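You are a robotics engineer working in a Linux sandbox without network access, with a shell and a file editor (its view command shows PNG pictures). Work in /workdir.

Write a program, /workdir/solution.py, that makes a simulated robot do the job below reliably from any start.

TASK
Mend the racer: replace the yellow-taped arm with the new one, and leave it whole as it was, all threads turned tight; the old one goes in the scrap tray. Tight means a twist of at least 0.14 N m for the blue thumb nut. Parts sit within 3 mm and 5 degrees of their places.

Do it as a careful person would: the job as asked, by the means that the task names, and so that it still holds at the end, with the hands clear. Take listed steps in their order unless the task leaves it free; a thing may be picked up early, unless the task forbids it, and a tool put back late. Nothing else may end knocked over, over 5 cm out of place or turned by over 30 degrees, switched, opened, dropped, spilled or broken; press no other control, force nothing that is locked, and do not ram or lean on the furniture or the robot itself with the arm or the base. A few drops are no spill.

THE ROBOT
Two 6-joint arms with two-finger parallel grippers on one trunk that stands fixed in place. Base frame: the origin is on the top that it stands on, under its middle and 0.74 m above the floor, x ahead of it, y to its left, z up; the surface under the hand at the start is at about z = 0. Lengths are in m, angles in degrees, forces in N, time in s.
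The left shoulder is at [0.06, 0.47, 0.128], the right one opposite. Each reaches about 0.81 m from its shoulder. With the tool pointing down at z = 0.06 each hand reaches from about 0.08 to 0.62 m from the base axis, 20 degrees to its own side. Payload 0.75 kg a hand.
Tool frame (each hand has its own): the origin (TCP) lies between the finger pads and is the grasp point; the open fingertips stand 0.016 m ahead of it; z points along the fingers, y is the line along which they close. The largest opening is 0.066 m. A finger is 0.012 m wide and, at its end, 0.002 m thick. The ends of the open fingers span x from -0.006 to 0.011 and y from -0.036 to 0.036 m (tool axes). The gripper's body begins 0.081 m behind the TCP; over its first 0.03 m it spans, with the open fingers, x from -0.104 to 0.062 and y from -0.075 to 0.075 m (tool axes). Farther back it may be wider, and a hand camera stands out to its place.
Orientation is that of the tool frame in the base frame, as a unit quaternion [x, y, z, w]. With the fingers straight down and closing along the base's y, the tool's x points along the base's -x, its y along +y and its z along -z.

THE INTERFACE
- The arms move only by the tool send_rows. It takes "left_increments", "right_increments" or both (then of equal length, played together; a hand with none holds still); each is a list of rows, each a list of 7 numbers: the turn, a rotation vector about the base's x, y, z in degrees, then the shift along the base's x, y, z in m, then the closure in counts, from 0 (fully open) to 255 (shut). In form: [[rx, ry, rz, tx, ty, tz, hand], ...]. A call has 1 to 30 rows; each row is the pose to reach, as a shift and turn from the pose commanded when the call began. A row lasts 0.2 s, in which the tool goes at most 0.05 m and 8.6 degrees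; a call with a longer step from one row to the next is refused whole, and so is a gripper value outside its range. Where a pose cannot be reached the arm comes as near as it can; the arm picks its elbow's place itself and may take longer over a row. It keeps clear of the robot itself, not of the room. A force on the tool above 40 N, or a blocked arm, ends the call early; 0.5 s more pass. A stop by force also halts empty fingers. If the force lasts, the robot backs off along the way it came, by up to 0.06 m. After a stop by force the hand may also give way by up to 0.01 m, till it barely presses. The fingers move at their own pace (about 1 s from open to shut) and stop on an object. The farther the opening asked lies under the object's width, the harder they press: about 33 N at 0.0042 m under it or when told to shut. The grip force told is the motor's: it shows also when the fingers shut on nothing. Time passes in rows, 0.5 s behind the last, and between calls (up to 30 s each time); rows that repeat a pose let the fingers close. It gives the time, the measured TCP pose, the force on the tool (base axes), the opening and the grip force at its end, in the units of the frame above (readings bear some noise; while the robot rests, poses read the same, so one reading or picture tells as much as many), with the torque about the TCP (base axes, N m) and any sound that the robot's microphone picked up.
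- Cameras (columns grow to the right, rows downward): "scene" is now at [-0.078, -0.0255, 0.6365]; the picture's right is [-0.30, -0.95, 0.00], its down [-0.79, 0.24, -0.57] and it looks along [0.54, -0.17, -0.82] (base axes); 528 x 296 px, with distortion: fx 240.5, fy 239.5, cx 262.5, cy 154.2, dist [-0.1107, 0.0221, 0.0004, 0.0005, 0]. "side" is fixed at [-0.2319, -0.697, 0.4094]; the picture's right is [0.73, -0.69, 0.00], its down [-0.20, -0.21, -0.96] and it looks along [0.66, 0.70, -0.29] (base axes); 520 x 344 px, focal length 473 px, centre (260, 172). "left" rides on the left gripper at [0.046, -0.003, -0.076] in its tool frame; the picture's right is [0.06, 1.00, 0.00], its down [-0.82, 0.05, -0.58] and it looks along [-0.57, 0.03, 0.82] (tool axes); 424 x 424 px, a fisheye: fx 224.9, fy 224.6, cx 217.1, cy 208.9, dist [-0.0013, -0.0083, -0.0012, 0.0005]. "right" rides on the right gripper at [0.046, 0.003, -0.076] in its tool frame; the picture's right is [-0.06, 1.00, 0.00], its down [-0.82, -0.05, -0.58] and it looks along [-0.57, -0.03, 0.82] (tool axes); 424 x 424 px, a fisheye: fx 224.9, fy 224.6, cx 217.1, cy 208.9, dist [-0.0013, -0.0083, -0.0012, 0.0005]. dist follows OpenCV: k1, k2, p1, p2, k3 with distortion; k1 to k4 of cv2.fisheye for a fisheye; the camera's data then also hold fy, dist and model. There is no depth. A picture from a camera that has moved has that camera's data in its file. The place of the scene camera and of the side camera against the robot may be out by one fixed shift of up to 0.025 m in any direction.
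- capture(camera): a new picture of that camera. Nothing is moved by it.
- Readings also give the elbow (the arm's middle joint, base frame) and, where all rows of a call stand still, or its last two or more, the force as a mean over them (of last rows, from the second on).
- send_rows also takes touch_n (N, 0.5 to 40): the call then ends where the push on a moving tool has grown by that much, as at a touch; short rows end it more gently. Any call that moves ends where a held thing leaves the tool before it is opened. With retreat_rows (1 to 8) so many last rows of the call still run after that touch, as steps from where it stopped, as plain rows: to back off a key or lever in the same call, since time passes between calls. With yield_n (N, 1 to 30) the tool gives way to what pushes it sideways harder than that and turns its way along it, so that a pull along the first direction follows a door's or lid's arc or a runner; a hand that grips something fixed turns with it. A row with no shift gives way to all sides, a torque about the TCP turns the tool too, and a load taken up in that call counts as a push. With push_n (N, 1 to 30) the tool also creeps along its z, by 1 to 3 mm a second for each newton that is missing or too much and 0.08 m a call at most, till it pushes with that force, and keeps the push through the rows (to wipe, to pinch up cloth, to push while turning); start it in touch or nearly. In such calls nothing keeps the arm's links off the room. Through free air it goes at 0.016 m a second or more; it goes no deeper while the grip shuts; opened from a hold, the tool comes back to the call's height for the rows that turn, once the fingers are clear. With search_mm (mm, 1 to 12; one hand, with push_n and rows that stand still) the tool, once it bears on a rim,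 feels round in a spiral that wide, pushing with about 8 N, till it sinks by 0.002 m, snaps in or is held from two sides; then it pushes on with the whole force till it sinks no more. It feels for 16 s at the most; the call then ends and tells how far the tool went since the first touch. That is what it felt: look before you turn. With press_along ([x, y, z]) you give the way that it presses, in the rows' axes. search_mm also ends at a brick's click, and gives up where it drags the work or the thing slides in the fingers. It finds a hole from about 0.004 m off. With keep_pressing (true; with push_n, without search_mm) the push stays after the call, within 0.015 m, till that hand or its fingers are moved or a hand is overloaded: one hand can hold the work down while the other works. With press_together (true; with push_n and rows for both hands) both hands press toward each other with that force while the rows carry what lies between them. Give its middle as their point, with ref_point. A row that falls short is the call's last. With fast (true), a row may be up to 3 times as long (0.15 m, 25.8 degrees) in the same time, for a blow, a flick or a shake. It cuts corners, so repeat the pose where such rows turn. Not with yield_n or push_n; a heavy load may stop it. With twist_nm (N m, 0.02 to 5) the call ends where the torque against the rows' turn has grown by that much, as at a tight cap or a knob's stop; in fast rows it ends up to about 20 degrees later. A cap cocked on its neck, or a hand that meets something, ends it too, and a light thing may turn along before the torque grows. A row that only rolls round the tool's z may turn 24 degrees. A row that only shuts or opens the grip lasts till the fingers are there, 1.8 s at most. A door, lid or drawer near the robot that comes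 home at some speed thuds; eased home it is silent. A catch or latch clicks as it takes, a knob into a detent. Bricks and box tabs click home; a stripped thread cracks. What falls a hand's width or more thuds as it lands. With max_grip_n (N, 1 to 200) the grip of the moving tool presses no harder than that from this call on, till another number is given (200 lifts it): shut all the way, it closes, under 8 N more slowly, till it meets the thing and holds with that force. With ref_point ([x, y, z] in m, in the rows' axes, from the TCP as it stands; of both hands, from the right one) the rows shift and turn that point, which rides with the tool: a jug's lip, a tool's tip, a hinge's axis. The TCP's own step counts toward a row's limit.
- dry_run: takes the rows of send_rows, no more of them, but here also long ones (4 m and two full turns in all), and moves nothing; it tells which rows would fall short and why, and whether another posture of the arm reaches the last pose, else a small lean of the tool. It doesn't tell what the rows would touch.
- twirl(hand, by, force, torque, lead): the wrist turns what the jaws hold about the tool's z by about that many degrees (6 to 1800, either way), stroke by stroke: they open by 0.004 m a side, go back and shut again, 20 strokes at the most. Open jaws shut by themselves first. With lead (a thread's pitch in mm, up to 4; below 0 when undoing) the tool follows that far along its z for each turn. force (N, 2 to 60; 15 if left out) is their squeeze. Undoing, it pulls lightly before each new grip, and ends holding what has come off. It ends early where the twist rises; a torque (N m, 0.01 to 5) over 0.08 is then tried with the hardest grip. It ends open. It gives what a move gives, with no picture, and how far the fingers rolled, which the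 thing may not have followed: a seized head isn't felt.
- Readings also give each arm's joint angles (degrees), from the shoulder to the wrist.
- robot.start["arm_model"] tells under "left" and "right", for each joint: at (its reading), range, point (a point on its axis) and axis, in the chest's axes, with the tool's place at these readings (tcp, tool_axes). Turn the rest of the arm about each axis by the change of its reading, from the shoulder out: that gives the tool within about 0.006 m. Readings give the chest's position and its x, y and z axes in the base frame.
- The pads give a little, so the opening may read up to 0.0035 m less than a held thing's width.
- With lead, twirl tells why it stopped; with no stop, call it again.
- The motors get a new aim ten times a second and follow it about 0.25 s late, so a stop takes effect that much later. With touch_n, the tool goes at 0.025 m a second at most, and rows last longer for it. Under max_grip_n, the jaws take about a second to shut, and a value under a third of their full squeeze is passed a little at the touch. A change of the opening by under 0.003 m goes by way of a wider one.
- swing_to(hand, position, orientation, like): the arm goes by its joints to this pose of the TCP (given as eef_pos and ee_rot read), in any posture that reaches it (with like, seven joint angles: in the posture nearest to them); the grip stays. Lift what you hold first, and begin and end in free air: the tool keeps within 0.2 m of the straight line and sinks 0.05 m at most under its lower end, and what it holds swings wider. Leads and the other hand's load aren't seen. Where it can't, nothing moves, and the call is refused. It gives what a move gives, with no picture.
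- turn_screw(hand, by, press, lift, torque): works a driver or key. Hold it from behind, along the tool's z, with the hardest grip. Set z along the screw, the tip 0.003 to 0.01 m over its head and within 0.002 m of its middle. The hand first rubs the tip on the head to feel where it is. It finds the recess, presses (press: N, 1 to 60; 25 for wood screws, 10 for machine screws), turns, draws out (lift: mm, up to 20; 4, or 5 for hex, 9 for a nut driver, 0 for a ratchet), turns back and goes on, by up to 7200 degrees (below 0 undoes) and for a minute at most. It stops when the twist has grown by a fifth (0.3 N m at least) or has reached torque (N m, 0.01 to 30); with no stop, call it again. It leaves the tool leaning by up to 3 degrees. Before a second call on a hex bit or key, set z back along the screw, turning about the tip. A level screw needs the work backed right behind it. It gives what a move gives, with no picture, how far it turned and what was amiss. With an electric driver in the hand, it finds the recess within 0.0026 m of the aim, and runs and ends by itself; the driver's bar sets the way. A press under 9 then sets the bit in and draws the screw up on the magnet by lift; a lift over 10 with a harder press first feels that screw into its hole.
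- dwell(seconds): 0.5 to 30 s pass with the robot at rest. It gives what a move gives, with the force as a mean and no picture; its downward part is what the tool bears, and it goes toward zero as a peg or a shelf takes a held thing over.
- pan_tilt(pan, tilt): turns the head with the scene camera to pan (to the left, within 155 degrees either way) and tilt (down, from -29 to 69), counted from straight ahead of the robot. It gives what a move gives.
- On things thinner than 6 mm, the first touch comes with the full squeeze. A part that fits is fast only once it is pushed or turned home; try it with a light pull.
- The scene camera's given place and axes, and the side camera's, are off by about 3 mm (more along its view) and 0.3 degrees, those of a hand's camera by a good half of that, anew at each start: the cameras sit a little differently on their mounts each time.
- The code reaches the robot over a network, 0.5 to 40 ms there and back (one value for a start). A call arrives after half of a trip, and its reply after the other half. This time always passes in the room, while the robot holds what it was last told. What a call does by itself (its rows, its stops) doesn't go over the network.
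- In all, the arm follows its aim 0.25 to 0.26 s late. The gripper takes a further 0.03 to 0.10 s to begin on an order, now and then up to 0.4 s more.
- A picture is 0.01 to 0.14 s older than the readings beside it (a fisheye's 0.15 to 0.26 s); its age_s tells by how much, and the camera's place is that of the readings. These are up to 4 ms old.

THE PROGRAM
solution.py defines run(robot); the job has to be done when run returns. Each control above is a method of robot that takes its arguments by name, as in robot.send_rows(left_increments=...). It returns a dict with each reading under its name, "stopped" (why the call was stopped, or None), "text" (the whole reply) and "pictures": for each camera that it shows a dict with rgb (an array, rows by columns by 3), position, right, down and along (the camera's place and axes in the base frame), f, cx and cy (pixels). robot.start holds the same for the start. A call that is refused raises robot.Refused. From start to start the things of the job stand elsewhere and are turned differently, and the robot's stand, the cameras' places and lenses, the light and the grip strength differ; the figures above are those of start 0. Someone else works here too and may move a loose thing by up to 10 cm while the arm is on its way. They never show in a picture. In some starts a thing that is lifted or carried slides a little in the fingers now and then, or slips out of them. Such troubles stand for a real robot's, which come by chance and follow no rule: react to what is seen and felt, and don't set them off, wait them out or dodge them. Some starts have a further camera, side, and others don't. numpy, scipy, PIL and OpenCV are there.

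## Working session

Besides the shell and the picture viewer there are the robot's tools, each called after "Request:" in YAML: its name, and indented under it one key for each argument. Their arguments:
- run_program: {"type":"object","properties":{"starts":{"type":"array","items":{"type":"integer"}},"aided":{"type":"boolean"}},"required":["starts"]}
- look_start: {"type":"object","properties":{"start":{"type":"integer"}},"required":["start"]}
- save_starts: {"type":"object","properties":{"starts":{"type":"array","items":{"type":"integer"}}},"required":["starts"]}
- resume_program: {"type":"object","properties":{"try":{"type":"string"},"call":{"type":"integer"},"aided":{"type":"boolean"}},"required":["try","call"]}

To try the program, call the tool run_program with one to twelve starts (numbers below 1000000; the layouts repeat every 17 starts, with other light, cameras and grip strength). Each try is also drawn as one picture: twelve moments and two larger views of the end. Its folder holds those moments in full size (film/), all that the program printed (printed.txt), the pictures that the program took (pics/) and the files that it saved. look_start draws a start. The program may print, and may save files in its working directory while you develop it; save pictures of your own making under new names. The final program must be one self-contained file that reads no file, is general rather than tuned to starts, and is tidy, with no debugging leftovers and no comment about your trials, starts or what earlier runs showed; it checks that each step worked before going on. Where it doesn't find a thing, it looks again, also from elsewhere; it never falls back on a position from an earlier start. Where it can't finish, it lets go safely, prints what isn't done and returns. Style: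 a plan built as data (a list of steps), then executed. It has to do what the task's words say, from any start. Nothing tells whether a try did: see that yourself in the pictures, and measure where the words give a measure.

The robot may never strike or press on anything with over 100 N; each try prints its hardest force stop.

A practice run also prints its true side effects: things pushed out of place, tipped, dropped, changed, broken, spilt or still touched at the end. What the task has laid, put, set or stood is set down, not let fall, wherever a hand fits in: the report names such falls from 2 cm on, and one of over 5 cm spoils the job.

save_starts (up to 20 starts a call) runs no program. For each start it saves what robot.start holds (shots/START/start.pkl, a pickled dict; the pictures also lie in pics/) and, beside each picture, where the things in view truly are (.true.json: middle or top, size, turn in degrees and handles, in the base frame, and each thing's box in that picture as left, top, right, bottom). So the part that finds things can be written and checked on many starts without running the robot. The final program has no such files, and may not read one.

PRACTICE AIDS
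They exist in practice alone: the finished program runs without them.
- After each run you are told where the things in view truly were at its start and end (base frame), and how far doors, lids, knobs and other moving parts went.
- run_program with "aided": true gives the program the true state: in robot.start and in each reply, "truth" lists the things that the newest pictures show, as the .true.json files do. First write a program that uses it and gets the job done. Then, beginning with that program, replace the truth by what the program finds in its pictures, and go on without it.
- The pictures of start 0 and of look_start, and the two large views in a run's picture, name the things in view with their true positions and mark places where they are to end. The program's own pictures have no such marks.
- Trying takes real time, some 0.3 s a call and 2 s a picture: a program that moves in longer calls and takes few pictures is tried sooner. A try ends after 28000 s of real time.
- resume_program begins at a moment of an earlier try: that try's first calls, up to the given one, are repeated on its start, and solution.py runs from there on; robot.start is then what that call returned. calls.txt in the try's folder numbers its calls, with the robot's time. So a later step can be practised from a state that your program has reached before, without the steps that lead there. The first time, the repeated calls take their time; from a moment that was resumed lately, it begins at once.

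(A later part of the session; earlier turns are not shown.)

View /workdir/v/a.png

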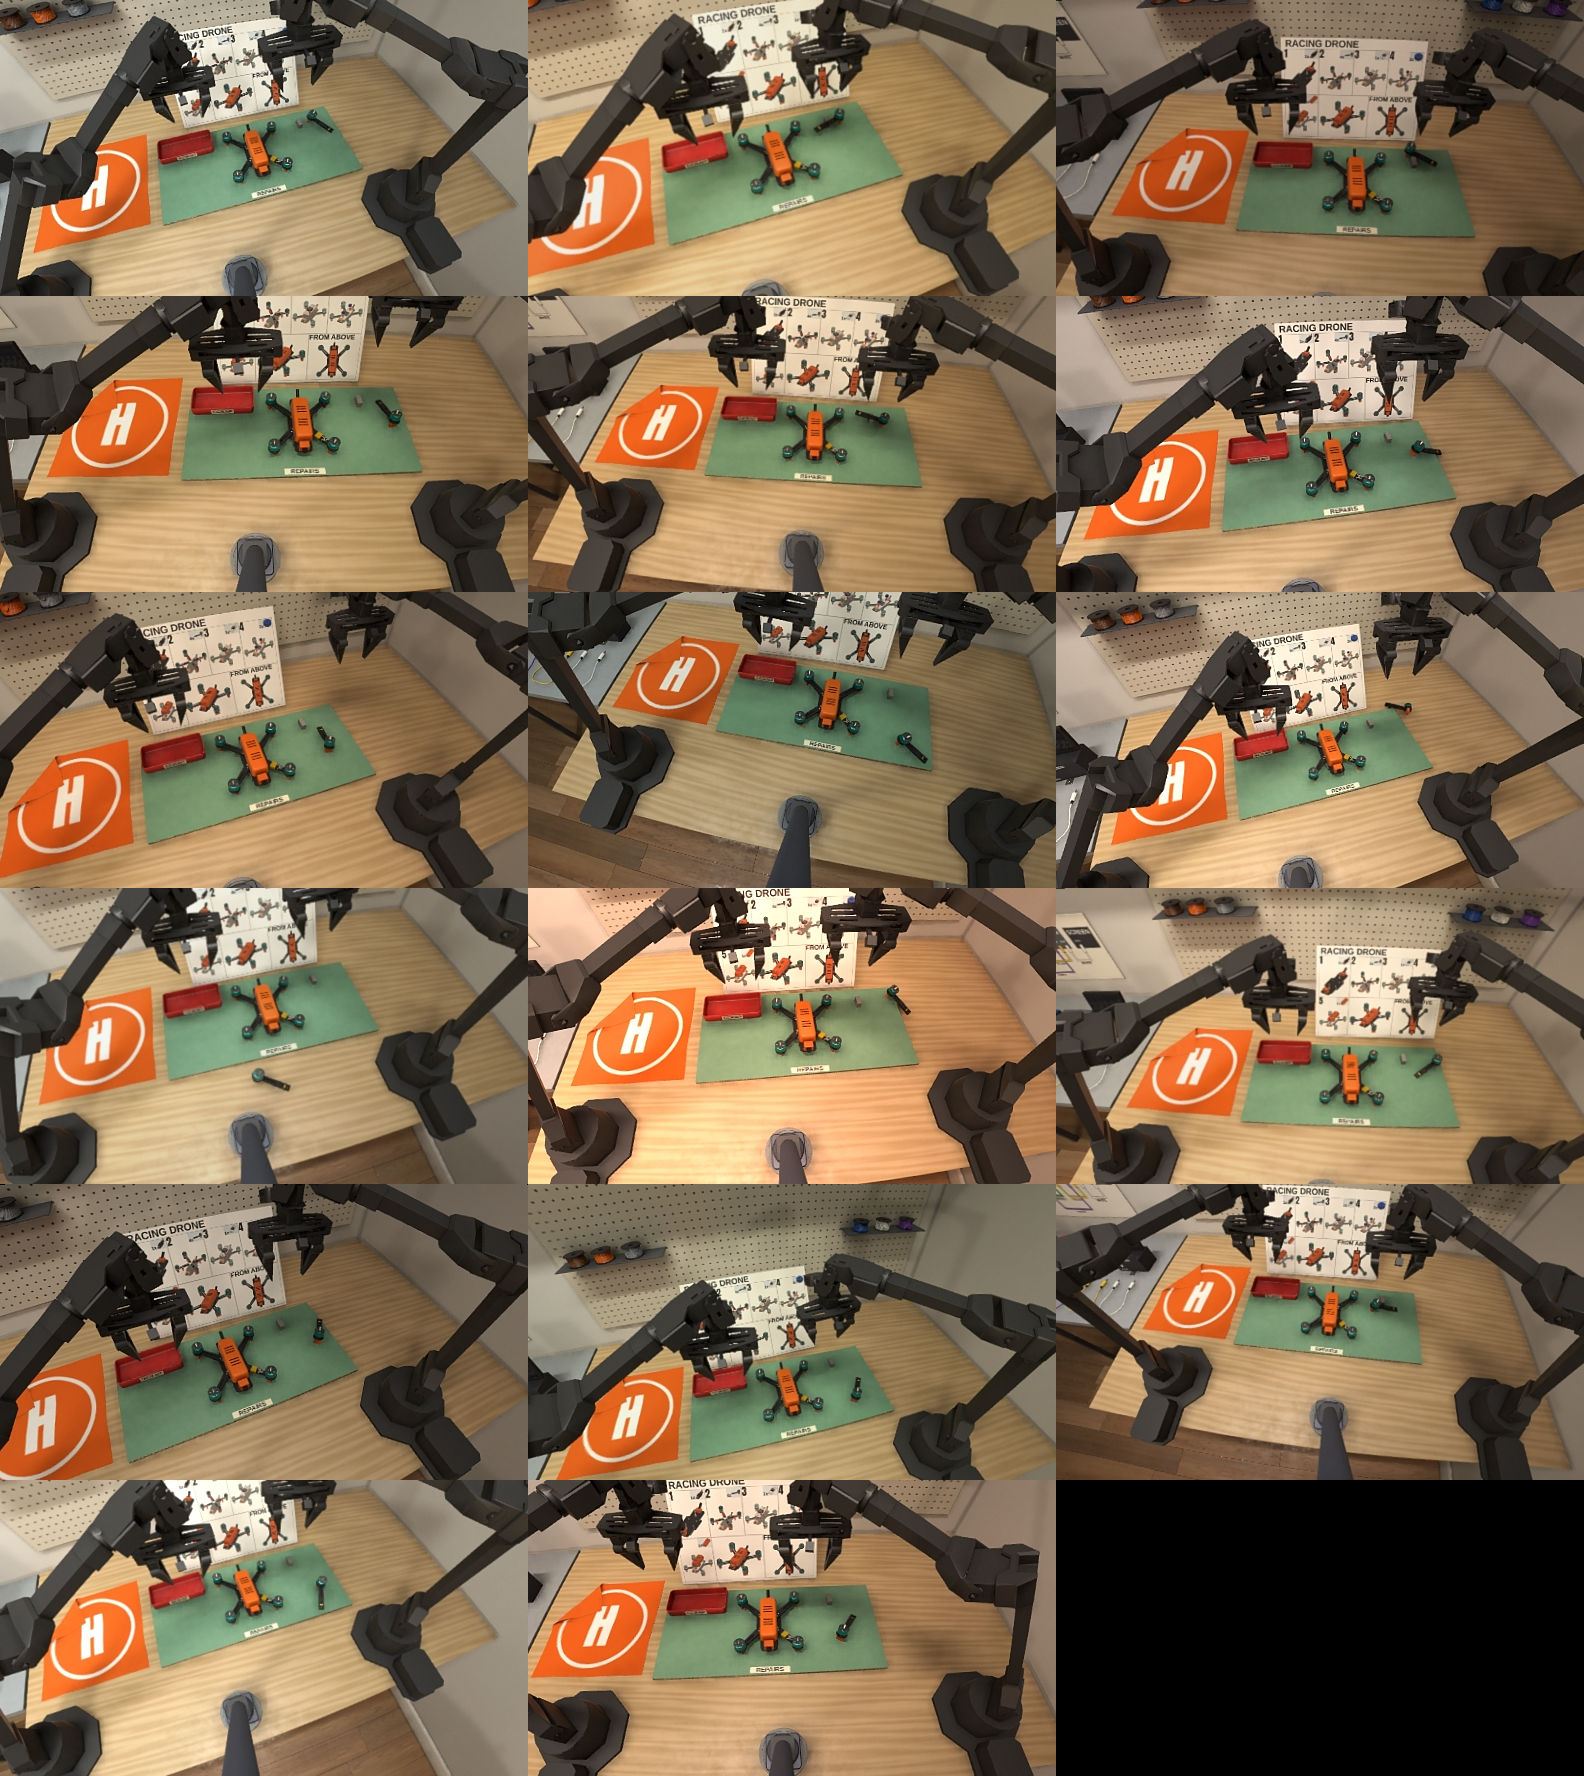

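View /workdir/v/b.png

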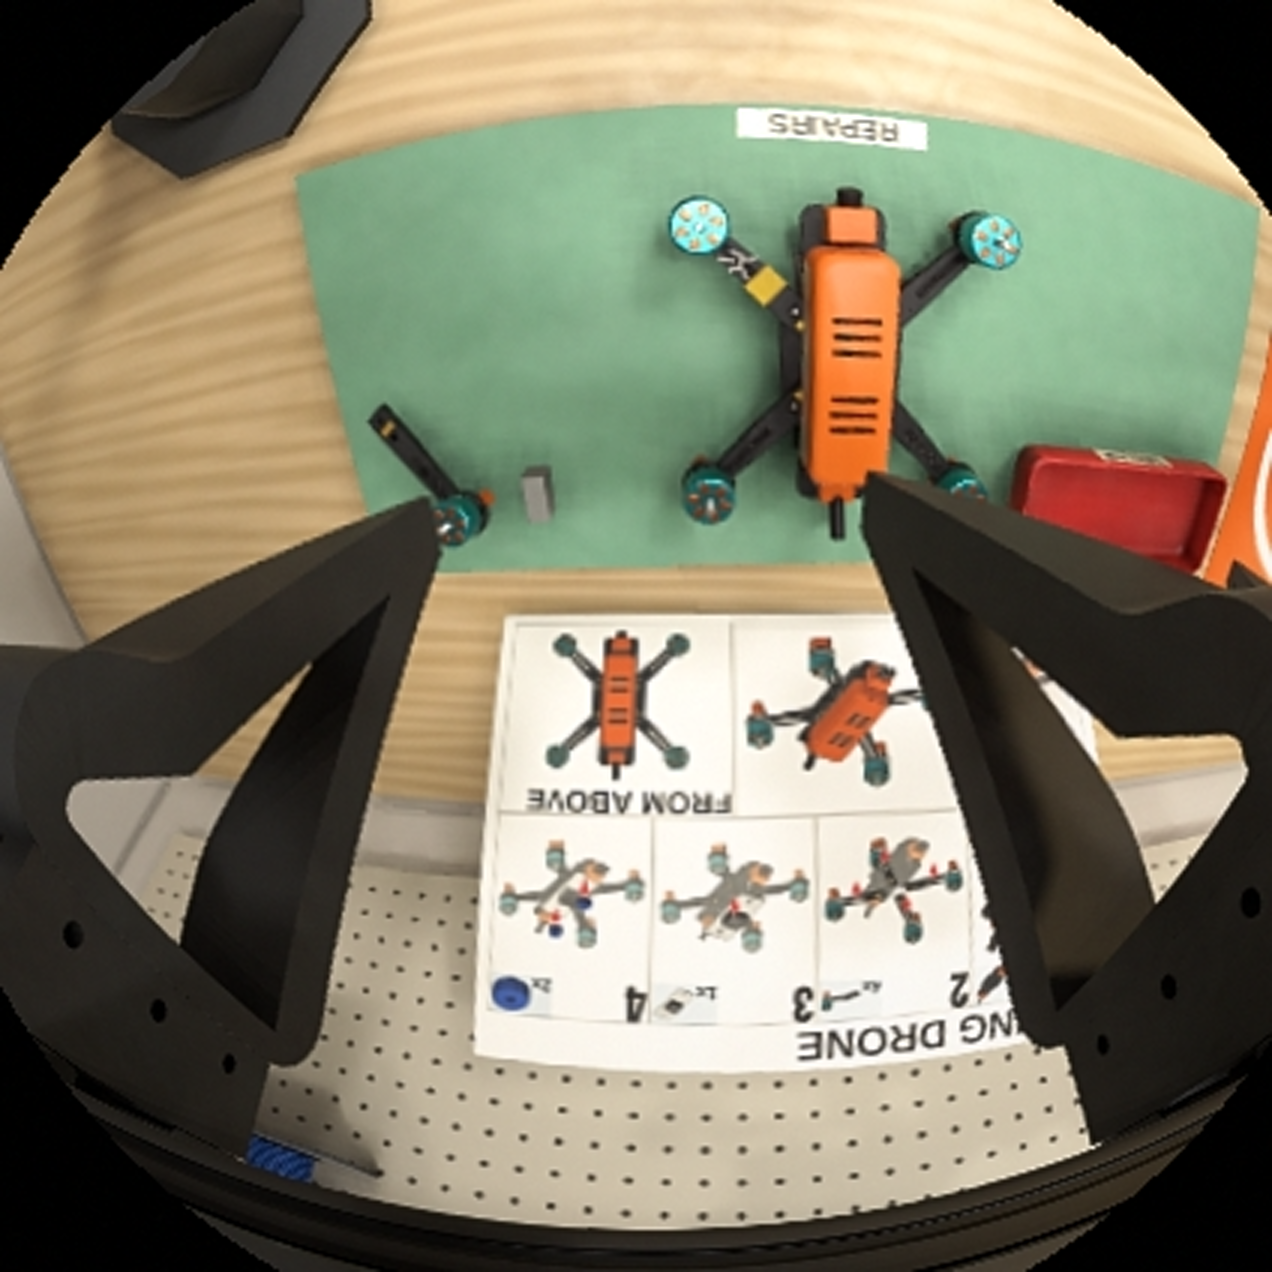

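```bash
cd /workdir; python3 - <<'E'
import json,glob,pickle
for s in range(17):
    seen={}
    for f in glob.glob(f'shots/{s}/pics/*.true.json'):
        for t in json.load(open(f))['things']:
            k=(t['name'],tuple(t.get('centre',t.get('top'))))
            seen[k]=t
    b=[t for k,t in seen.items() if k[0]=='orange canopy'][0]
    a=[t for k,t in seen.items() if k[0]=='arm' and (abs(abs(t['centre'][0]-0.33)-0.047)>0.002 or abs(abs(t['centre'][1]-b['centre'][1])-0.047)>0.002)]
    d=pickle.load(open(f'shots/{s}/start.pkl','rb'))
    print(s,b['centre'],b['yaw'],[(t['centre'],t['yaw'],t['tilt']) for t in a], d['right_eef_pos'],d['left_eef_pos'],d['chest position'],d['head pan, tilt'],list(d['pictures']))
    if s==0: print(set(k[0] for k in seen))
E
```

```text
0 [0.33, -0.125, 0.051] -90.0 [([0.386, -0.367, 0.03], 39.0, 13)] [0.2869, -0.2073, 0.3088] [0.351, 0.0362, 0.2257] [-0.0, 0.0001, 0.128] [-17.3, 55.4] ['scene', 'right', 'left', 'side']
{'scrap tray', 'orange canopy', 'arm', 'silver clamp plate', 'racer leaflet', 'landing pad', 'yellow-taped arm', 'racer body', 'scrap', 'grey wire reel', 'green repair board'}
1 [0.33, -0.125, 0.051] -90.0 [([0.397, -0.298, 0.038], -73.0, 0)] [0.3388, -0.2437, 0.2282] [0.288, 0.0017, 0.2253] [-0.0, -0.0, 0.1281] [-18.2, 54.9] ['scene', 'right', 'left', 'side']
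2 [0.33, -0.075, 0.051] -90.0 [([0.423, -0.27, 0.038], 55.0, 0)] [0.3468, -0.2329, 0.2281] [0.3327, 0.1173, 0.2263] [0.0, 0.0001, 0.1281] [2.0, 51.3] ['scene', 'right', 'left', 'side']
3 [0.33, -0.125, 0.051] -90.0 [([0.368, -0.371, 0.03], -168.0, 13)] [0.3482, -0.2835, 0.2837] [0.2869, 0.0177, 0.2254] [0.0002, 0.0001, 0.1279] [-2.3, 60.4] ['scene', 'right', 'left', 'side']
4 [0.33, -0.025, 0.051] -90.0 [([0.405, -0.199, 0.038], -109.0, 0)] [0.3114, -0.1659, 0.2269] [0.328, 0.1305, 0.2264] [0.0001, -0.0001, 0.128] [3.5, 59.4] ['scene', 'right', 'left', 'side']
5 [0.33, -0.125, 0.051] -90.0 [([0.343, -0.398, 0.027], 86.0, 17)] [0.2719, -0.2271, 0.3108] [0.2872, 0.0084, 0.2248] [-0.0, 0.0, 0.1281] [-8.4, 52.3] ['scene', 'right', 'left', 'side']
6 [0.33, -0.125, 0.051] -90.0 [([0.338, -0.339, 0.03], 171.0, 13)] [0.3889, -0.3937, 0.2563] [0.346, 0.0653, 0.2252] [0.0, 0.0, 0.1281] [-18.3, 52.3] ['scene', 'right', 'left', 'side']
7 [0.33, -0.025, 0.051] -90.0 [([0.235, -0.264, 0.03], 61.0, 13)] [0.3126, -0.1648, 0.271] [0.3282, 0.1306, 0.2263] [0.0001, 0.0001, 0.128] [11.6, 65.5] ['scene', 'right', 'left', 'side']
8 [0.33, -0.175, 0.051] -90.0 [([0.466, -0.494, 0.016], -122.0, 93)] [0.283, -0.3093, 0.3356] [0.2874, -0.0024, 0.2247] [0.0001, -0.0, 0.128] [-16.3, 52.4] ['scene', 'right', 'left', 'side']
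9 [0.33, -0.125, 0.051] -90.0 [([0.118, -0.08, 0.021], 57.0, 13)] [0.3439, -0.2374, 0.2643] [0.3507, 0.0393, 0.2247] [-0.0001, -0.0002, 0.1282] [-14.7, 61.4] ['scene', 'right', 'left', 'side']
10 [0.33, -0.075, 0.051] -90.0 [([0.4, -0.38, 0.026], 37.0, 19)] [0.3118, -0.1665, 0.2794] [0.3442, 0.0775, 0.2256] [0.0001, -0.0, 0.128] [-5.2, 59.1] ['scene', 'right', 'left', 'side']
11 [0.33, -0.075, 0.051] -90.0 [([0.376, -0.32, 0.03], -57.0, 13)] [0.3843, -0.2557, 0.2272] [0.3369, 0.1039, 0.2257] [-0.0001, -0.0001, 0.1282] [2.2, 49.6] ['scene', 'right', 'left', 'side']
12 [0.33, -0.125, 0.051] -90.0 [([0.346, -0.393, 0.03], 144.0, 13)] [0.3284, -0.2596, 0.2879] [0.2873, 0.0148, 0.2254] [0.0001, 0.0, 0.1281] [-23.9, 50.9] ['scene', 'right', 'left', 'side']
13 [0.33, -0.125, 0.051] -90.0 [([0.287, -0.34, 0.03], 146.0, 13)] [0.3426, -0.2386, 0.2279] [0.2873, 0.02, 0.2251] [0.0002, 0.0001, 0.128] [-14.6, 44.1] ['scene', 'right', 'left', 'side']
14 [0.33, 0.025, 0.051] -90.0 [([0.379, -0.155, 0.03], 95.0, 13)] [0.3315, -0.1168, 0.2263] [0.3558, 0.2205, 0.2276] [0.0, 0.0001, 0.128] [7.0, 62.3] ['scene', 'right', 'left', 'side']
15 [0.33, -0.125, 0.051] -90.0 [([0.249, -0.338, 0.03], -22.0, 13)] [0.3299, -0.2565, 0.2482] [0.2872, 0.0221, 0.2251] [-0.0002, 0.0001, 0.1282] [-20.0, 65.0] ['scene', 'right', 'left', 'side']
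16 [0.33, 0.025, 0.051] -90.0 [([0.313, -0.186, 0.03], 146.0, 13)] [0.3443, -0.0699, 0.226] [0.3432, 0.2386, 0.2504] [-0.0001, -0.0001, 0.128] [-3.5, 58.7] ['scene', 'right', 'left', 'side']
```

Request:
save_starts:
  starts: [17,18,19,20,25,26,42,43,100,101,102,103,5000,5001,77777,999998]

```text
shots/17: start.pkl, pics/000_scene.true.json, pics/000_right.true.json, pics/000_left.true.json, pics/000_side.true.json
shots/18: start.pkl, pics/000_scene.true.json, pics/000_right.true.json, pics/000_left.true.json, pics/000_side.true.json
shots/19: start.pkl, pics/000_scene.true.json, pics/000_right.true.json, pics/000_left.true.json, pics/000_side.true.json
shots/20: start.pkl, pics/000_scene.true.json, pics/000_right.true.json, pics/000_left.true.json, pics/000_side.true.json
shots/25: start.pkl, pics/000_scene.true.json, pics/000_right.true.json, pics/000_left.true.json, pics/000_side.true.json
shots/26: start.pkl, pics/000_scene.true.json, pics/000_right.true.json, pics/000_left.true.json, pics/000_side.true.json
shots/42: start.pkl, pics/000_scene.true.json, pics/000_right.true.json, pics/000_left.true.json, pics/000_side.true.json
shots/43: start.pkl, pics/000_scene.true.json, pics/000_right.true.json, pics/000_left.true.json, pics/000_side.true.json
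shots/100: start.pkl, pics/000_scene.true.json, pics/000_right.true.json, pics/000_left.true.json, pics/000_side.true.json
shots/101: start.pkl, pics/000_scene.true.json, pics/000_right.true.json, pics/000_left.true.json, pics/000_side.true.json
shots/102: start.pkl, pics/000_scene.true.json, pics/000_right.true.json, pics/000_left.true.json, pics/000_side.true.json
shots/103: start.pkl, pics/000_scene.true.json, pics/000_right.true.json, pics/000_left.true.json, pics/000_side.true.json
shots/5000: start.pkl, pics/000_scene.true.json, pics/000_right.true.json, pics/000_left.true.json, pics/000_side.true.json
shots/5001: start.pkl, pics/000_scene.true.json, pics/000_right.true.json, pics/000_left.true.json, pics/000_side.true.json
shots/77777: start.pkl, pics/000_scene.true.json, pics/000_right.true.json, pics/000_left.true.json, pics/000_side.true.json
shots/999998: start.pkl, pics/000_scene.true.json, pics/000_right.true.json, pics/000_left.true.json, pics/000_side.true.json
```

```bash
cd /workdir; python3 - <<'E'
import json,glob,pickle
for s in [17, 18, 19, 20, 25, 26, 42, 43, 100, 101, 102, 103, 5000, 5001, 77777, 999998]:
    seen={}
    for f in glob.glob(f'shots/{s}/pics/*.true.json'):
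        for t in json.load(open(f))['things']:
            k=(t['name'],tuple(t.get('centre',t.get('top'))))
            seen[k]=t
    b=[t for k,t in seen.items() if k[0]=='orange canopy'][0]
    a=[t for k,t in seen.items() if k[0]=='arm' and (abs(abs(t['centre'][0]-0.33)-0.047)>0.002 or abs(abs(t['centre'][1]-b['centre'][1])-0.047)>0.002)]
    y=[t for k,t in seen.items() if k[0].startswith('yellow')][0]
    d=pickle.load(open(f'shots/{s}/start.pkl','rb'))
    print(s,s%17,b['centre'],b['yaw'],y['yaw'],[(t['centre'],t['yaw'],t['tilt']) for t in a], d['right_eef_pos'],d['left_eef_pos'],d['head pan, tilt'],list(d['pictures']),d['pictures']['right']['f'],d['pictures']['scene']['f'],d['pictures']['scene']['position'])
E
python3 - <<'E'
import cv2,numpy as np
ims=[cv2.imread(f'/workdir/shots/{s}/pics/000_right.png') for s in [1,2,3,4,5,6,8,9,10,14,25,42]]
cv2.imwrite('/workdir/v/a.png',np.vstack([np.hstack(ims[i*4:i*4+4]) for i in range(3)]))
E
```

```text
17 0 [0.33, -0.125, 0.051] -90.0 -135.0 [([0.386, -0.367, 0.03], 39.0, 13)] [0.3769, -0.3116, 0.2281] [0.3475, 0.0611, 0.2259] [1.5, 56.1] ['scene', 'right', 'left', 'side'] 224.9 226.6 [-0.0752  0.0021  0.6354]
18 1 [0.33, -0.125, 0.051] -90.0 -135.0 [([0.397, -0.298, 0.038], -73.0, 0)] [0.3957, -0.3318, 0.2282] [0.2871, 0.0188, 0.2252] [-5.1, 63.6] ['scene', 'right', 'left', 'side'] 224.9 289.1 [-0.0867 -0.0065  0.6251]
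19 2 [0.33, -0.075, 0.051] -90.0 -135.0 [([0.424, -0.27, 0.038], 55.0, 0)] [0.2941, -0.1966, 0.3067] [0.2844, 0.0492, 0.2744] [-6.3, 58.6] ['scene', 'right', 'left', 'side'] 224.9 248.4 [-0.0792 -0.009   0.6319]
20 3 [0.33, -0.125, 0.051] -90.0 -135.0 [([0.368, -0.371, 0.03], -168.0, 13)] [0.2729, -0.2263, 0.3182] [0.2873, 0.0128, 0.2256] [-19.7, 55.0] ['scene', 'right', 'left', 'side'] 224.9 219.2 [-0.0786 -0.0292  0.6372]
25 8 [0.33, -0.175, 0.051] -90.0 -135.0 [([0.467, -0.494, 0.016], -122.0, 93)] [0.3046, -0.2878, 0.3241] [0.3945, 0.4714, 0.2021] [-8.5, 55.6] ['scene', 'right', 'left', 'side'] 224.9 247.0 [-0.0753 -0.0127  0.6363]
26 9 [0.33, -0.125, 0.051] -90.0 -135.0 [([0.118, -0.08, 0.021], 57.0, 13)] [0.3452, -0.3109, 0.253] [0.2877, 0.0109, 0.2249] [14.5, 67.4] ['scene', 'right', 'left', 'side'] 224.9 272.9 [-0.0949  0.0169  0.6205]
42 8 [0.33, -0.175, 0.051] -90.0 -135.0 [([0.467, -0.494, 0.016], -122.0, 93)] [0.2637, -0.326, 0.3507] [0.3947, 0.4713, 0.202] [-4.2, 47.1] ['scene', 'right', 'left', 'side'] 224.9 237.9 [-0.0637 -0.007   0.6498]
43 9 [0.33, -0.125, 0.051] -90.0 -135.0 [([0.118, -0.08, 0.021], 57.0, 13)] [0.3094, -0.2821, 0.2888] [0.2877, 0.0124, 0.2252] [-22.3, 54.0] ['scene', 'right', 'left', 'side'] 224.9 216.8 [-0.0788 -0.0333  0.6386]
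100 15 [0.33, -0.125, 0.051] -90.0 -135.0 [([0.249, -0.338, 0.03], -22.0, 13)] [0.3958, -0.3745, 0.2727] [0.286, 0.0393, 0.2704] [-28.5, 55.3] ['scene', 'right', 'left', 'side'] 224.9 275.0 [-0.0844 -0.0411  0.6367]
101 16 [0.33, 0.025, 0.051] -90.0 -135.0 [([0.313, -0.186, 0.03], 146.0, 13)] [0.3364, -0.1013, 0.2266] [0.3123, 0.1649, 0.2271] [11.7, 61.4] ['scene', 'right', 'left', 'side'] 224.9 244.0 [-0.0846  0.0157  0.6281]
102 0 [0.33, -0.125, 0.051] -90.0 -135.0 [([0.386, -0.367, 0.03], 39.0, 13)] [0.3274, -0.26, 0.2854] [0.2873, 0.0187, 0.2256] [-15.2, 55.2] ['scene', 'right', 'left', 'side'] 224.9 286.8 [-0.0769 -0.0226  0.6369]
103 1 [0.33, -0.125, 0.051] -90.0 -135.0 [([0.397, -0.298, 0.038], -73.0, 0)] [0.3348, -0.2502, 0.2589] [0.3508, 0.0385, 0.2254] [-18.2, 61.1] ['scene', 'right', 'left', 'side'] 224.9 253.8 [-0.0864 -0.0242  0.6284]
5000 2 [0.33, -0.075, 0.051] -90.0 -135.0 [([0.423, -0.27, 0.038], 55.0, 0)] [0.3539, -0.2213, 0.2277] [0.3476, 0.0563, 0.2252] [-3.1, 56.4] ['scene', 'right', 'left', 'side'] 224.9 244.0 [-0.0757 -0.0046  0.6351]
5001 3 [0.33, -0.125, 0.051] -90.0 -135.0 [([0.368, -0.371, 0.03], -168.0, 13)] [0.3915, -0.3153, 0.2491] [0.2879, 0.0027, 0.2253] [-14.2, 61.8] ['scene', 'right', 'left', 'side'] 224.9 254.5 [-0.0859 -0.0187  0.6275]
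77777 2 [0.33, -0.075, 0.051] -90.0 -135.0 [([0.423, -0.27, 0.038], 55.0, 0)] [0.3395, -0.2433, 0.228] [0.3368, 0.1041, 0.2255] [-11.5, 45.8] ['scene', 'right', 'left', 'side'] 224.9 272.1 [-0.0639 -0.0196  0.6521]
999998 7 [0.33, -0.025, 0.051] -90.0 -135.0 [([0.235, -0.264, 0.03], 61.0, 13)] [0.325, -0.1356, 0.2266] [0.3129, 0.1648, 0.2273] [-0.2, 53.9] ['scene', 'right', 'left', 'side'] 224.9 220.8 [-7.200e-02 -3.000e-04  6.388e-01]
```

View /workdir/v/a.png

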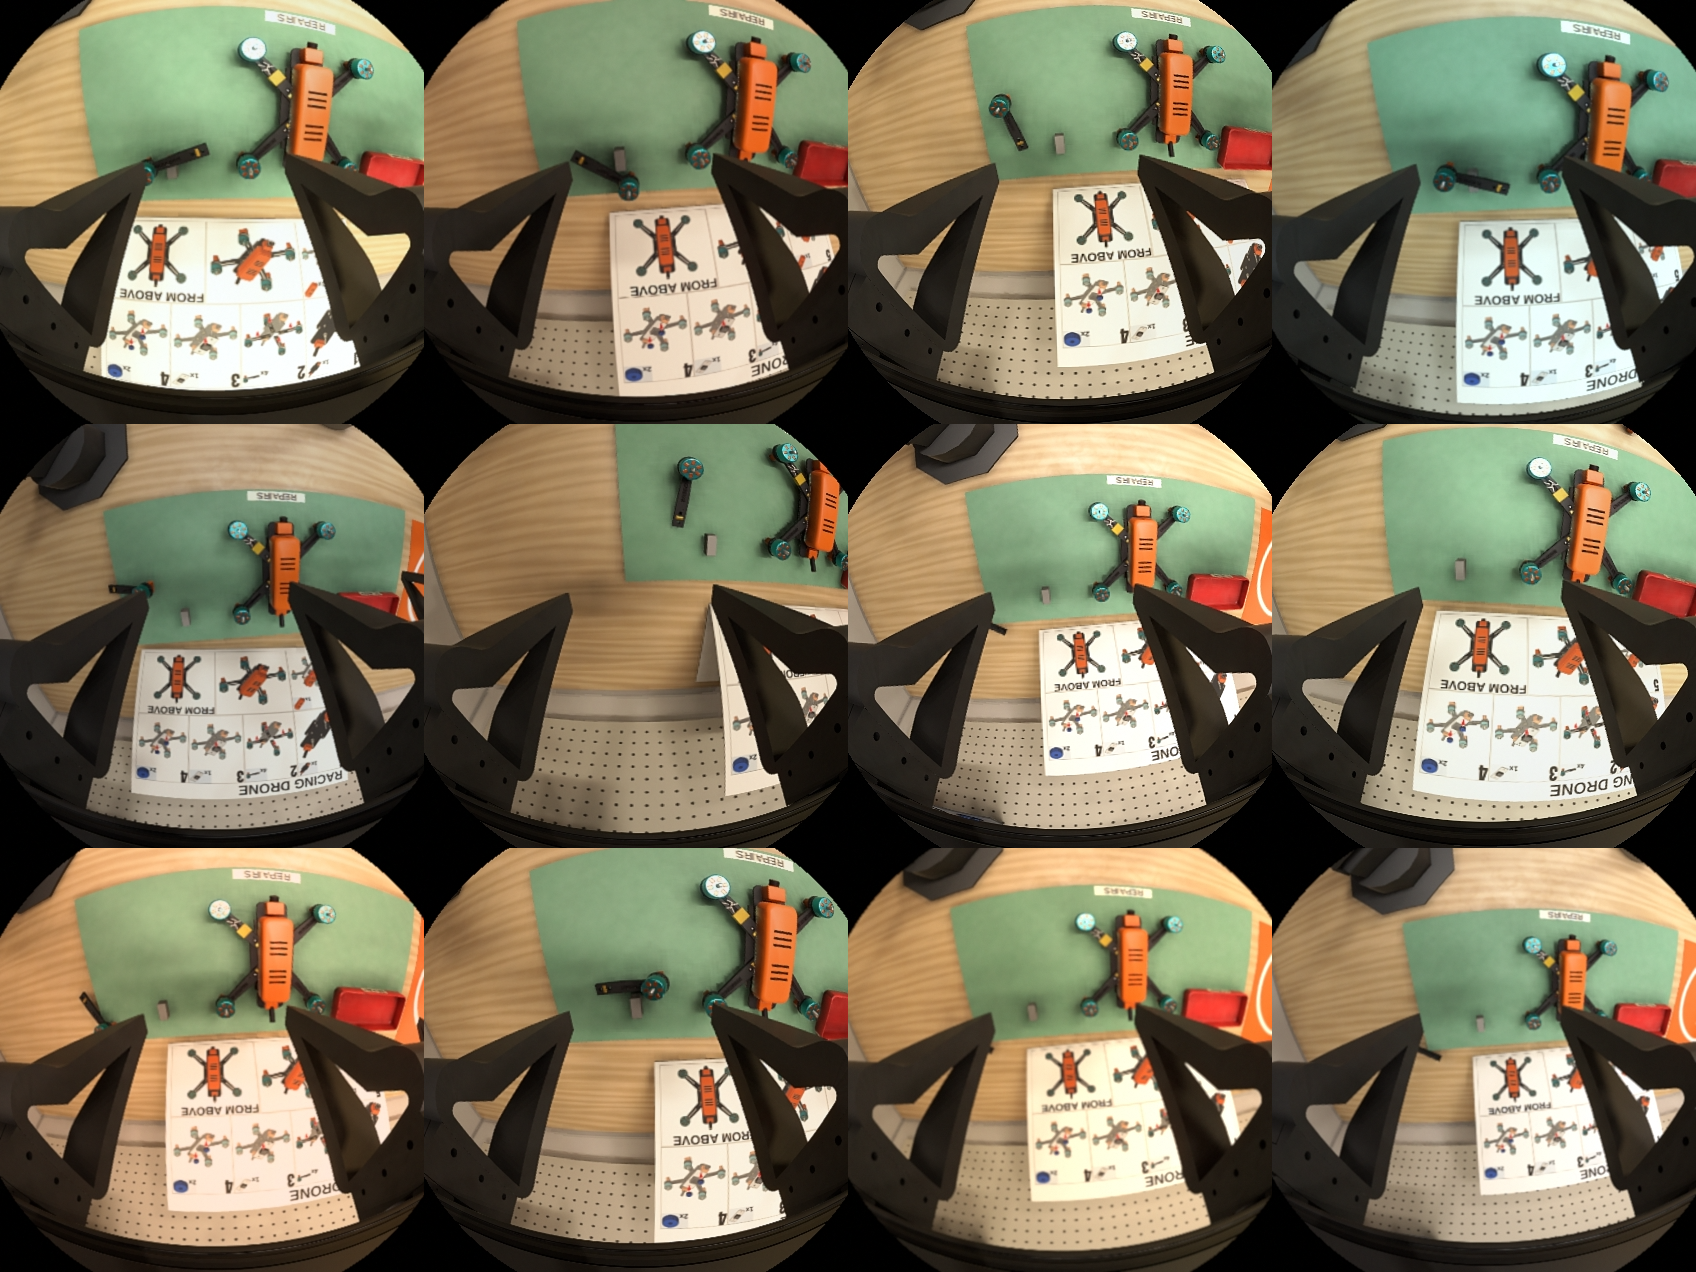

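```bash
cd /workdir; cat > solution.py <<'E'
import numpy as np, pickle, time
from scipy.spatial.transform import Rotation as Ro
DOWN=np.diag([-1.,1,-1])
def rz(a): return Ro.from_euler('z',a,degrees=True).as_matrix()
def ry(a): return Ro.from_euler('y',a,degrees=True).as_matrix()
def rx(a): return Ro.from_euler('x',a,degrees=True).as_matrix()
class B:
    def __init__(s,robot):
        s.r=robot; s.last=robot.start; s.g={'left':0,'right':0}; s.log=[]
    def pose(s,h): return np.array(s.last[h+'_eef_pos']),Ro.from_quat(s.last[h+'_ee_rot']).as_matrix()
    def move(s,h,p,R,**k):
        p0,R0=s.pose(h)
        d=np.array(p)-p0; w=Ro.from_matrix(R@R0.T).as_rotvec(degrees=True)
        n=int(max(1,np.ceil(np.linalg.norm(d)/0.025),np.ceil(np.linalg.norm(w)/7)))
        rows=[list(w*i/n)+list(d*i/n)+[s.g[h]] for i in range(1,n+1)]
        rows+=[rows[-1]]*min(2,30-n)
        t=time.time()
        s.last=s.r.send_rows(**{h+'_increments':rows},**k)
        p1,R1=s.pose(h)
        print('move',np.round(p,4),'err',np.round((p1-p)*1000,1),np.round(Ro.from_matrix(R1@R.T).as_rotvec(degrees=True),1),s.last['stopped'],s.last[h+'_force'],s.last[h+'_moment'],s.last[h+'_joint angles'],list(s.last['pictures']),round(time.time()-t,1))
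    def shot(s,c):
        t=time.time()
        o=s.r.capture(camera=c)
        s.log.append({k:v for k,v in o.items()})
        print('shot',c,list(o['pictures']),round(time.time()-t,1))
        return o
def run(robot):
    b=B(robot)
    print([a for a in dir(robot) if not a.startswith('_')])
    print(robot.start.get('truth'))
    b.move('left',[0.25,0.3,0.25],DOWN)
    print(b.last['text'])
    for y,z in [(-0.25,0.2),(-0.134,0.2),(-0.02,0.2),(-0.02,0.12),(-0.134,0.12)]:
        b.move('right',[0.49 if z>0.15 else 0.46,y,z],ry(-15)@DOWN)
        o=b.shot('right')
    print(o['text'])
    b.move('right',[0.33,-0.125,0.14],DOWN)
    for p,yaw in [([0.33,-0.125,0.11],0),([0.28,-0.125,0.10],0),([0.38,-0.125,0.10],0),([0.31,-0.125,0.10],45),([0.33,-0.125,0.10],90),([0.33,-0.18,0.10],90),([0.33,-0.125,0.10],135),([0.33,-0.125,0.10],180),([0.33,-0.125,0.10],90),([0.33,-0.125,0.10],0),([0.33,-0.125,0.10],-45),([0.33,-0.125,0.10],-90),([0.38,-0.33,0.11],0),([0.38,-0.36,0.10],39),([0.38,-0.36,0.10],129)]:
        b.move('right',p,rz(yaw)@DOWN)
        b.move('right',p,rz(yaw)@DOWN)
        b.shot('right')
    pickle.dump(b.log,open('log.pkl','wb'))
E
```

```text
(no output)
```

Request:
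run_program:
  starts: [0]
  aided: true

```text
start 0: the program ran to its end; ended at 69 s after 57 calls; force stops 0; side effects: none; picture: runs/003_start0/film.png
truly, at the start (base frame, m): arm middle [0.377, -0.172, 0.038], turned -45.0 degrees; arm middle [0.377, -0.077, 0.038], turned 45.0 degrees; arm middle [0.283, -0.078, 0.038], turned 135.0 degrees; arm middle [0.386, -0.367, 0.03], turned 39.0 degrees; silver clamp plate middle [0.33, -0.125, 0.041], turned -90.0 degrees; orange canopy middle [0.33, -0.125, 0.051], turned -90.0 degrees; yellow-taped arm middle [0.283, -0.172, 0.038], turned -135.0 degrees; scrap top [0.42, 0.08, 0.013], turned -90.0 degrees; scrap tray middle [0.42, 0.08, 0.023], turned -90.0 degrees; racer body middle [0.334, -0.125, 0.034], turned -90.0 degrees; green repair board middle [0.33, -0.125, 0.014], turned -90.0 degrees; racer leaflet middle [0.608, -0.134, 0.133], turned -91.0 degrees; landing pad middle [0.366, 0.37, 0.001], its own corners [[0.208, 0.537, 0.001], [0.205, 0.21, 0.001], [0.535, 0.212, 0.001], [0.425, 0.393, 0.001]], 88% lying open; grey wire reel middle [0.699, 0.265, 0.377], turned 90.0 degrees
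truly, at the end (base frame, m): arm middle [0.377, -0.172, 0.038], turned -45.0 degrees; arm middle [0.377, -0.077, 0.038], turned 45.0 degrees; arm middle [0.283, -0.078, 0.038], turned 135.0 degrees; arm middle [0.386, -0.367, 0.03], turned 39.0 degrees; silver clamp plate middle [0.33, -0.125, 0.041], turned -90.0 degrees; orange canopy middle [0.33, -0.125, 0.051], turned -90.0 degrees; yellow-taped arm middle [0.283, -0.172, 0.038], turned -135.0 degrees; scrap top [0.42, 0.08, 0.013], turned -90.0 degrees; racer body middle [0.334, -0.125, 0.034], turned -90.0 degrees; green repair board middle [0.33, -0.125, 0.014], turned -90.0 degrees; landing pad middle [0.366, 0.37, 0.001], its own corners [[0.208, 0.537, 0.001], [0.205, 0.21, 0.001], [0.535, 0.212, 0.001], [0.425, 0.393, 0.001]], 88% lying open; racer leaflet middle [0.608, -0.134, 0.133], turned -91.0 degrees; scrap tray middle [0.42, 0.08, 0.023], turned -90.0 degrees
9  0.8 -0.3] [-0.1  0.3  0.5] None [-0.9, 0.0, 0.4] [-0.04, 0.06, 0.03] [51.9, 19.2, 0.0, 88.8, 0.1, 72.3, -128.7] [] 0.8
shot right ['right'] 1.1
move [ 0.33  -0.125  0.1  ] err [ 1.4 -3.7  0.5] [-2.1 -0.3 -0.2] None [-2.1, -2.6, -0.8] [0.07, -0.04, 0.07] [52.2, 19.4, 0.0, 88.3, -1.6, 73.8, -37.2] [] 2.3
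move [ 0.33  -0.125  0.1  ] err [0.6 3.3 0.3] [-0.2  0.  -0.5] None [0.8, 0.1, 0.0] [-0.06, 0.03, -0.01] [52.2, 19.4, 0.0, 88.3, -0.1, 72.5, -37.3] [] 1.4
shot right ['right'] 1.0
move [ 0.33  -0.125  0.1  ] err [ 0.  -2.3 -0.2] [-1.8  0.   0.1] None [-1.5, -1.8, 0.6] [0.04, -0.02, 0.04] [52.3, 19.4, 0.0, 88.4, -1.1, 73.6, 52.4] [] 2.1
move [ 0.33  -0.125  0.1  ] err [ 0.5  3.7 -2. ] [ 0.  -0.2 -0.1] None [1.8, 1.8, 0.4] [-0.06, 0.07, -0.03] [52.3, 19.4, 0.0, 88.8, -0.1, 71.7, 52.3] [] 0.7
shot right ['right'] 1.3
move [ 0.33  -0.125  0.1  ] err [-0.4 -1.5 -2.8] [-1.3 -0.1  0.3] None [0.8, 0.8, -0.8] [0.05, -0.01, 0.01] [52.3, 19.3, 0.0, 89.0, -0.9, 72.6, 97.2] [] 1.4
move [ 0.33  -0.125  0.1  ] err [-0.1  1.6 -0.9] [-0.2 -0.3  0.1] None [1.7, 2.5, 0.3] [-0.02, -0.01, 0.03] [52.3, 19.1, 0.0, 89.0, -0.4, 72.0, 97.2] [] 0.8
shot right ['right'] 1.1
move [ 0.33  -0.125  0.1  ] err [ 0.9 -1.  -0.4] [-0.8 -0.6  0.2] None [1.7, 2.0, -1.5] [-0.04, -0.01, 0.06] [52.3, 18.9, 0.0, 89.2, -1.0, 72.1, 142.3] [] 1.6
move [ 0.33  -0.125  0.1  ] err [-1.1  0.6 -0.3] [-0.4 -0.1 -0. ] None [1.7, 2.8, 0.2] [-0.04, 0.01, 0.06] [52.3, 18.9, 0.0, 89.2, -0.3, 72.1, 142.3] [] 1.3
shot right ['right'] 0.9
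move [ 0.38 -0.33  0.11] err [1.2 2.6 6.6] [ 0.6  2.7 -0.7] None [2.8, 1.9, 0.1] [0.03, -0.03, -0.07] [23.0, 3.7, 0.0, 107.2, 1.7, 71.3, 23.1] [] 2.1
move [ 0.38 -0.33  0.11] err [-0.5 -3.2  1. ] [0.1 0.5 0. ] None [3.0, 1.3, -0.7] [0.01, 0.04, -0.04] [23.0, 2.3, 0.0, 110.1, 0.2, 67.9, 22.9] [] 0.7
shot right ['right'] 1.3
move [ 0.38 -0.36  0.1 ] err [-0.1  3.3 -1.1] [ 1.   0.2 -0.1] None [2.4, 1.5, 0.4] [-0.04, 0.03, -0.05] [18.9, 1.6, 0.0, 113.6, 1.1, 64.8, -20.4] [] 1.5
move [ 0.38 -0.36  0.1 ] err [-0.3  0.2 -0.1] [0.2 0.2 0.3] None [2.2, 1.0, -0.2] [0.06, -0.01, -0.05] [18.9, 1.3, 0.0, 113.7, 0.2, 65.1, -20.5] [] 0.8
shot right ['right'] 1.1
move [ 0.38 -0.36  0.1 ] err [-3.9 -2.3 -0.1] [ 1.   1.6 -0.1] None [-1.2, -0.1, -1.2] [0.02, -0.04, -0.05] [18.0, 1.3, 0.0, 113.7, 1.5, 66.2, -111.6] [] 2.5
move [ 0.38 -0.36  0.1 ] err [ 0.8 -2.1  0.1] [ 0.1 -0.   0.1] None [-1.7, -1.1, 0.0] [0.0, 0.04, 0.02] [18.5, 1.3, 0.0, 113.7, 0.1, 64.9, -110.5] [] 1.4
shot right ['right'] 0.9
```

```bash
cd /workdir; ls runs/003_start0 runs/003_start0/pics | head -80; head -c 6000 runs/003_start0/printed.txt | cut -c1-400; head -20 runs/003_start0/calls.txt | cut -c1-200
```

```text
runs/003_start0:
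calls.txt
film
film.png
log.pkl
pics
printed.txt
solution.py

runs/003_start0/pics:
000_left.json
000_left.png
000_right.json
000_right.png
000_scene.json
000_scene.png
000_side.json
000_side.png
004_right.json
004_right.png
006_right.json
006_right.png
008_right.json
008_right.png
011_right.json
011_right.png
013_right.json
013_right.png
018_right.json
018_right.png
021_right.json
021_right.png
025_right.json
025_right.png
028_right.json
028_right.png
032_right.json
032_right.png
035_right.json
035_right.png
039_right.json
039_right.png
042_right.json
042_right.png
046_right.json
046_right.png
050_right.json
050_right.png
053_right.json
053_right.png
057_right.json
057_right.png
061_right.json
061_right.png
064_right.json
064_right.png
068_right.json
068_right.png
['Refused', 'start']
[{'name': 'arm', 'centre': [0.377, -0.172, 0.038], 'size': [0.102, 0.03, 0.057], 'yaw': -45.0, 'tilt': 0, 'foot_top_z': [0.009, 0.066]}, {'name': 'arm', 'centre': [0.377, -0.077, 0.038], 'size': [0.102, 0.03, 0.057], 'yaw': 45.0, 'tilt': 0, 'foot_top_z': [0.009, 0.066]}, {'name': 'arm', 'centre': [0.283, -0.078, 0.038], 'size': [0.102, 0.03, 0.057], 'yaw': 135.0, 'tilt': 0, 'foot_top_z': [0.009, 0
move [0.25 0.3  0.25] err [0.3 0.7 7.1] [-0.5  0.  -0.2] None [0.4, -1.5, 1.9] [-0.01, 0.01, 0.03] [41.4, -19.7, 0.0, 104.6, 0.4, 94.7, 41.2] [] 2.7
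time_s: 3.4
left_eef_pos: [0.2503, 0.3007, 0.2571]
left_ee_rot: [0.002, 1.0, -0.004, 0.0]
left_force: [0.4, -1.5, 1.9]
left_mean force: [1.33, -1.59, 0.97]
left_moment: [-0.01, 0.01, 0.03]
left_finger_gap: 0.066
left_grip_force: 0.0
left_joint angles: [41.4, -19.7, 0.0, 104.6, 0.4, 94.7, 41.2]
left_elbow: [0.0284, 0.4985, 0.4302]
right_eef_pos: [0.2869, -0.2074, 0.3087]
right_ee_rot: [-0.004, 1.0, -0.006, -0.007]
right_force: [-0.9, 0.3, 0.7]
right_mean force: [0.24, 0.58, 0.46]
right_moment: [-0.01, 0.01, -0.02]
right_finger_gap: 0.0661
right_grip_force: 0.1
right_joint angles: [49.1, 0.4, 0.0, 74.0, 0.2, 106.6, 48.7]
right_elbow: [0.1024, -0.4242, 0.4277]
left joints allow a turn about the tool's z of: [210.0, -130.0]
chest position: [-0.0, 0.0001, 0.128]
chest axes: [[1.0, 0.0, 0.0], [0.0, 1.0, 0.0], [0.0, 0.0, 1.0]]
head pan, tilt: [-17.3, 55.4]
move [ 0.49 -0.25  0.2 ] err [-6.2 -1.8 -3.5] [ 0.1  0.7 -0.2] None [-3.5, -2.2, -0.2] [0.05, 0.06, -0.05] [30.2, 14.7, 0.0, 77.8, -7.3, 75.2, 31.4] [] 2.2
shot right ['right'] 1.5
move [ 0.49  -0.134  0.2  ] err [ 2.3 -0.9  0. ] [-0.2 -0.4  0.3] None [-3.9, -3.5, -2.7] [-0.03, -0.03, -0.01] [41.5, 32.0, 0.0, 50.0, -10.2, 86.5, 40.6] [] 1.5
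shot right ['right'] 1.1
move [ 0.49 -0.02  0.2 ] err [  1.7 -61.4  -3.3] [-0.5  0.1  0.5] None [-3.0, -3.3, -0.9] [0.06, 0.0, 0.04] [45.7, 49.1, 0.0, 19.2, -11.1, 101.2, 42.0] [] 1.0
shot right ['right'] 1.0
move [ 0.46 -0.02  0.12] err [2.2 1.3 0.5] [ 0.3 -0.3 -0.2] None [1.9, 2.4, 0.7] [-0.03, 0.03, 0.04] [52.2, 52.6, 0.0, 27.8, -11.9, 89.9, 51.4] [] 1.7
shot right ['right'] 1.3
move [ 0.46  -0.134  0.12 ] err [-0.3  2.8 -5. ] [-0.4  0.2 -0.6] None [2.9, 2.0, 0.1] [0.05, -0.04, -0.01] [44.3, 27.9, 0.0, 73.1, -11.4, 69.1, 47.9] [] 1.5
shot right ['right'] 1.1
taken
move [ 0.33  -0.125  0.14 ] err [ 1.7 -1.6  2.1] [ 0.3 -0.3  0.1] None [2.3, 3.7, 0.4] [0.03, -0.03, 0.05] [51.7, 16.4, 0.0, 84.6, -0.1, 78.6, 51.6] [] 1.5
move [ 0.33  -0.125  0.11 ] err [ 0.4 -1.9 12. ] [ 0.8 -0.6  0.1] None [0.8, 0.4, 0.6] [0.01, -0.05, 0.03] [51.8, 16.7, 0.0, 88.1, 0.0, 74.2, 51.6] [] 0.9
move [ 0.33  -0.125  0.11 ] err [-1.9  0.6 -2. ] [-0.5  0.2  0.1] None [-0.8, -1.5, 0.2] [0.0, 0.04, 0.04] [52.2, 18.5, 0.0, 88.2, -0.1, 73.8, 52.1] [] 1.4
shot right ['right'] 0.9
move [ 0.28  -0.125  0.1  ] err [ 0.3  1.5 -5.9] [-0.6  0.2  0.2] None [2.2, 2.4, -0.2] [-0.02, 0.03, 0.03] [57.6, 14.7, 0.0, 96.7, -0.1, 69.3, 57.5] [] 1.0
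move [ 0.28  -0.125  0.1  ] err [-0.4  0.5  0.4] [ 0.  -0.1  0. ] None [2.6, 2.3, -0.3] [-0.03, 0.0, 0.02] [57.6, 13.6, 0.0, 97.0, -0.1, 69.4, 57.6] [] 0.9
shot right ['right'] 1.2
move [ 0.38  -0.125  0.1  ] err [-5.5 -3.4  1.2] [ 0.2 -0.1 -0.6] None [-2.5, -3.7, -0.4] [0.02, -0.04, -0.04] [47.3, 23.4, 0.0, 81.9, 0.1, 74.5, 47.8] [] 1.5
move [ 0.38  -0.125  0.1  ] err [-0.2 -0.5  0.1] [ 0.2  0.5 -0.1] None [-3.4, -2.9, 0.5] [0.03, -0.04, -0.04] [46.9, 25.0, 0.0, 79.6, 0.5, 75.7, 46.8] [] 1.5
shot right ['right'] 1.0
move [ 0.31  -0.125  0.1  ] err [ 6.3  1.  -3.7] [ 0.1  1.2 -0.7] None [2.8, 3.7, 0.6] [-0.07, -0.02, -0.01] [53.0, 18.0, 0.0, 91.2, 1.1, 71.4, 8.3] [] 1.8
move [ 0.31  -0.125  0.1  ] err [ 0.2  0.4 -0.1] [0.1 0.  0.6] None [1.9, 2.8, 1.1] [-0.02, 0.05, -0.01] [54.1, 16.7, 0.0, 92.5, 0.1, 70.8, 8.3] [] 0.9
shot right ['right'] 1.2
move [ 0.33  -0.125  0.1  ] err [-5.9 -0.7  3.5] [0.5 0.6 0.2] None [-2.1, -2.1, -0.8] [0.03, -0.01, -0.04] [52.1, 17.8, 0.0, 90.1, 0.9, 72.1, -38.4] [] 1.8
move [ 0.33  -0.125  0.1  ] err [-0.6  0.4  0.2] [0.2 0.4 0.4] None [-2.3, -3.3, -0.8] [0.03, 0.01, -0.01] [51.9, 18.8, 0.0, 89.2, 0.4, 72.1, -38.6] [] 1.3
shot right ['right'] 1.3
move [ 0.33 -0.18  0.1 ] err [ 3.9  3.4 -2.8] [ 0.1  0.2 -0.3] None [2.8, 2.0, -0.4] [0.01, 0.02, -0.02] [46.9, 12
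1 3.4 s send_rows
2 6.3 s send_rows
3 6.3 s capture
4 8.4 s send_rows
5 8.4 s capture
6 9.5 s send_rows
7 9.6 s capture
8 11.5 s send_rows
9 11.5 s capture
10 13.4 s send_rows
11 13.5 s capture
12 15.6 s send_rows
13 16.9 s send_rows
14 18.0 s send_rows
15 18.1 s capture
16 19.4 s send_rows
17 20.5 s send_rows
18 20.5 s capture
19 22.4 s send_rows
20 23.6 s send_rows
```

```bash
cd /workdir; cat > mont.py <<'E'
import cv2,sys,numpy as np
def mont(files,out,cols=3,scale=1.5,crop=None,rot=False):
    ims=[]
    for f in files:
        im=cv2.imread(f) if isinstance(f,str) else f
        if crop: im=im[crop[1]:crop[3],crop[0]:crop[2]]
        if rot: im=im[::-1,::-1]
        im=cv2.resize(im,None,fx=scale,fy=scale,interpolation=cv2.INTER_CUBIC)
        if isinstance(f,str): cv2.putText(im,f.split('/')[-1][:-4],(4,16),0,0.55,(255,0,255),1)
        ims.append(im)
    h=max(i.shape[0] for i in ims);w=max(i.shape[1] for i in ims)
    ims=[cv2.copyMakeBorder(i,0,h-i.shape[0],0,w-i.shape[1],0) for i in ims]
    while len(ims)%cols: ims.append(ims[0]*0)
    cv2.imwrite(out,np.vstack([np.hstack(ims[i:i+cols]) for i in range(0,len(ims),cols)]))
if __name__=='__main__':
    cols=int(sys.argv[1]);scale=float(sys.argv[2]);crop=None if sys.argv[3]=='-' else [int(x) for x in sys.argv[3].split(',')]
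    mont(sys.argv[4:],'/workdir/v/a.png',cols,scale,crop)
E
python3 - <<'E'
import sys; sys.path.insert(0,'/workdir')
from mont import mont
P='/workdir/runs/003_start0/pics/'
mont([P+f'{i:03d}_right.png' for i in [4,6,11,13]],'/workdir/v/a.png',2,2,rot=True)
mont([P+f'{i:03d}_right.png' for i in [18,21,25,28,32,35]],'/workdir/v/b.png',3,1.6,crop=[40,0,384,300])
E
```

```text
(no output)
```

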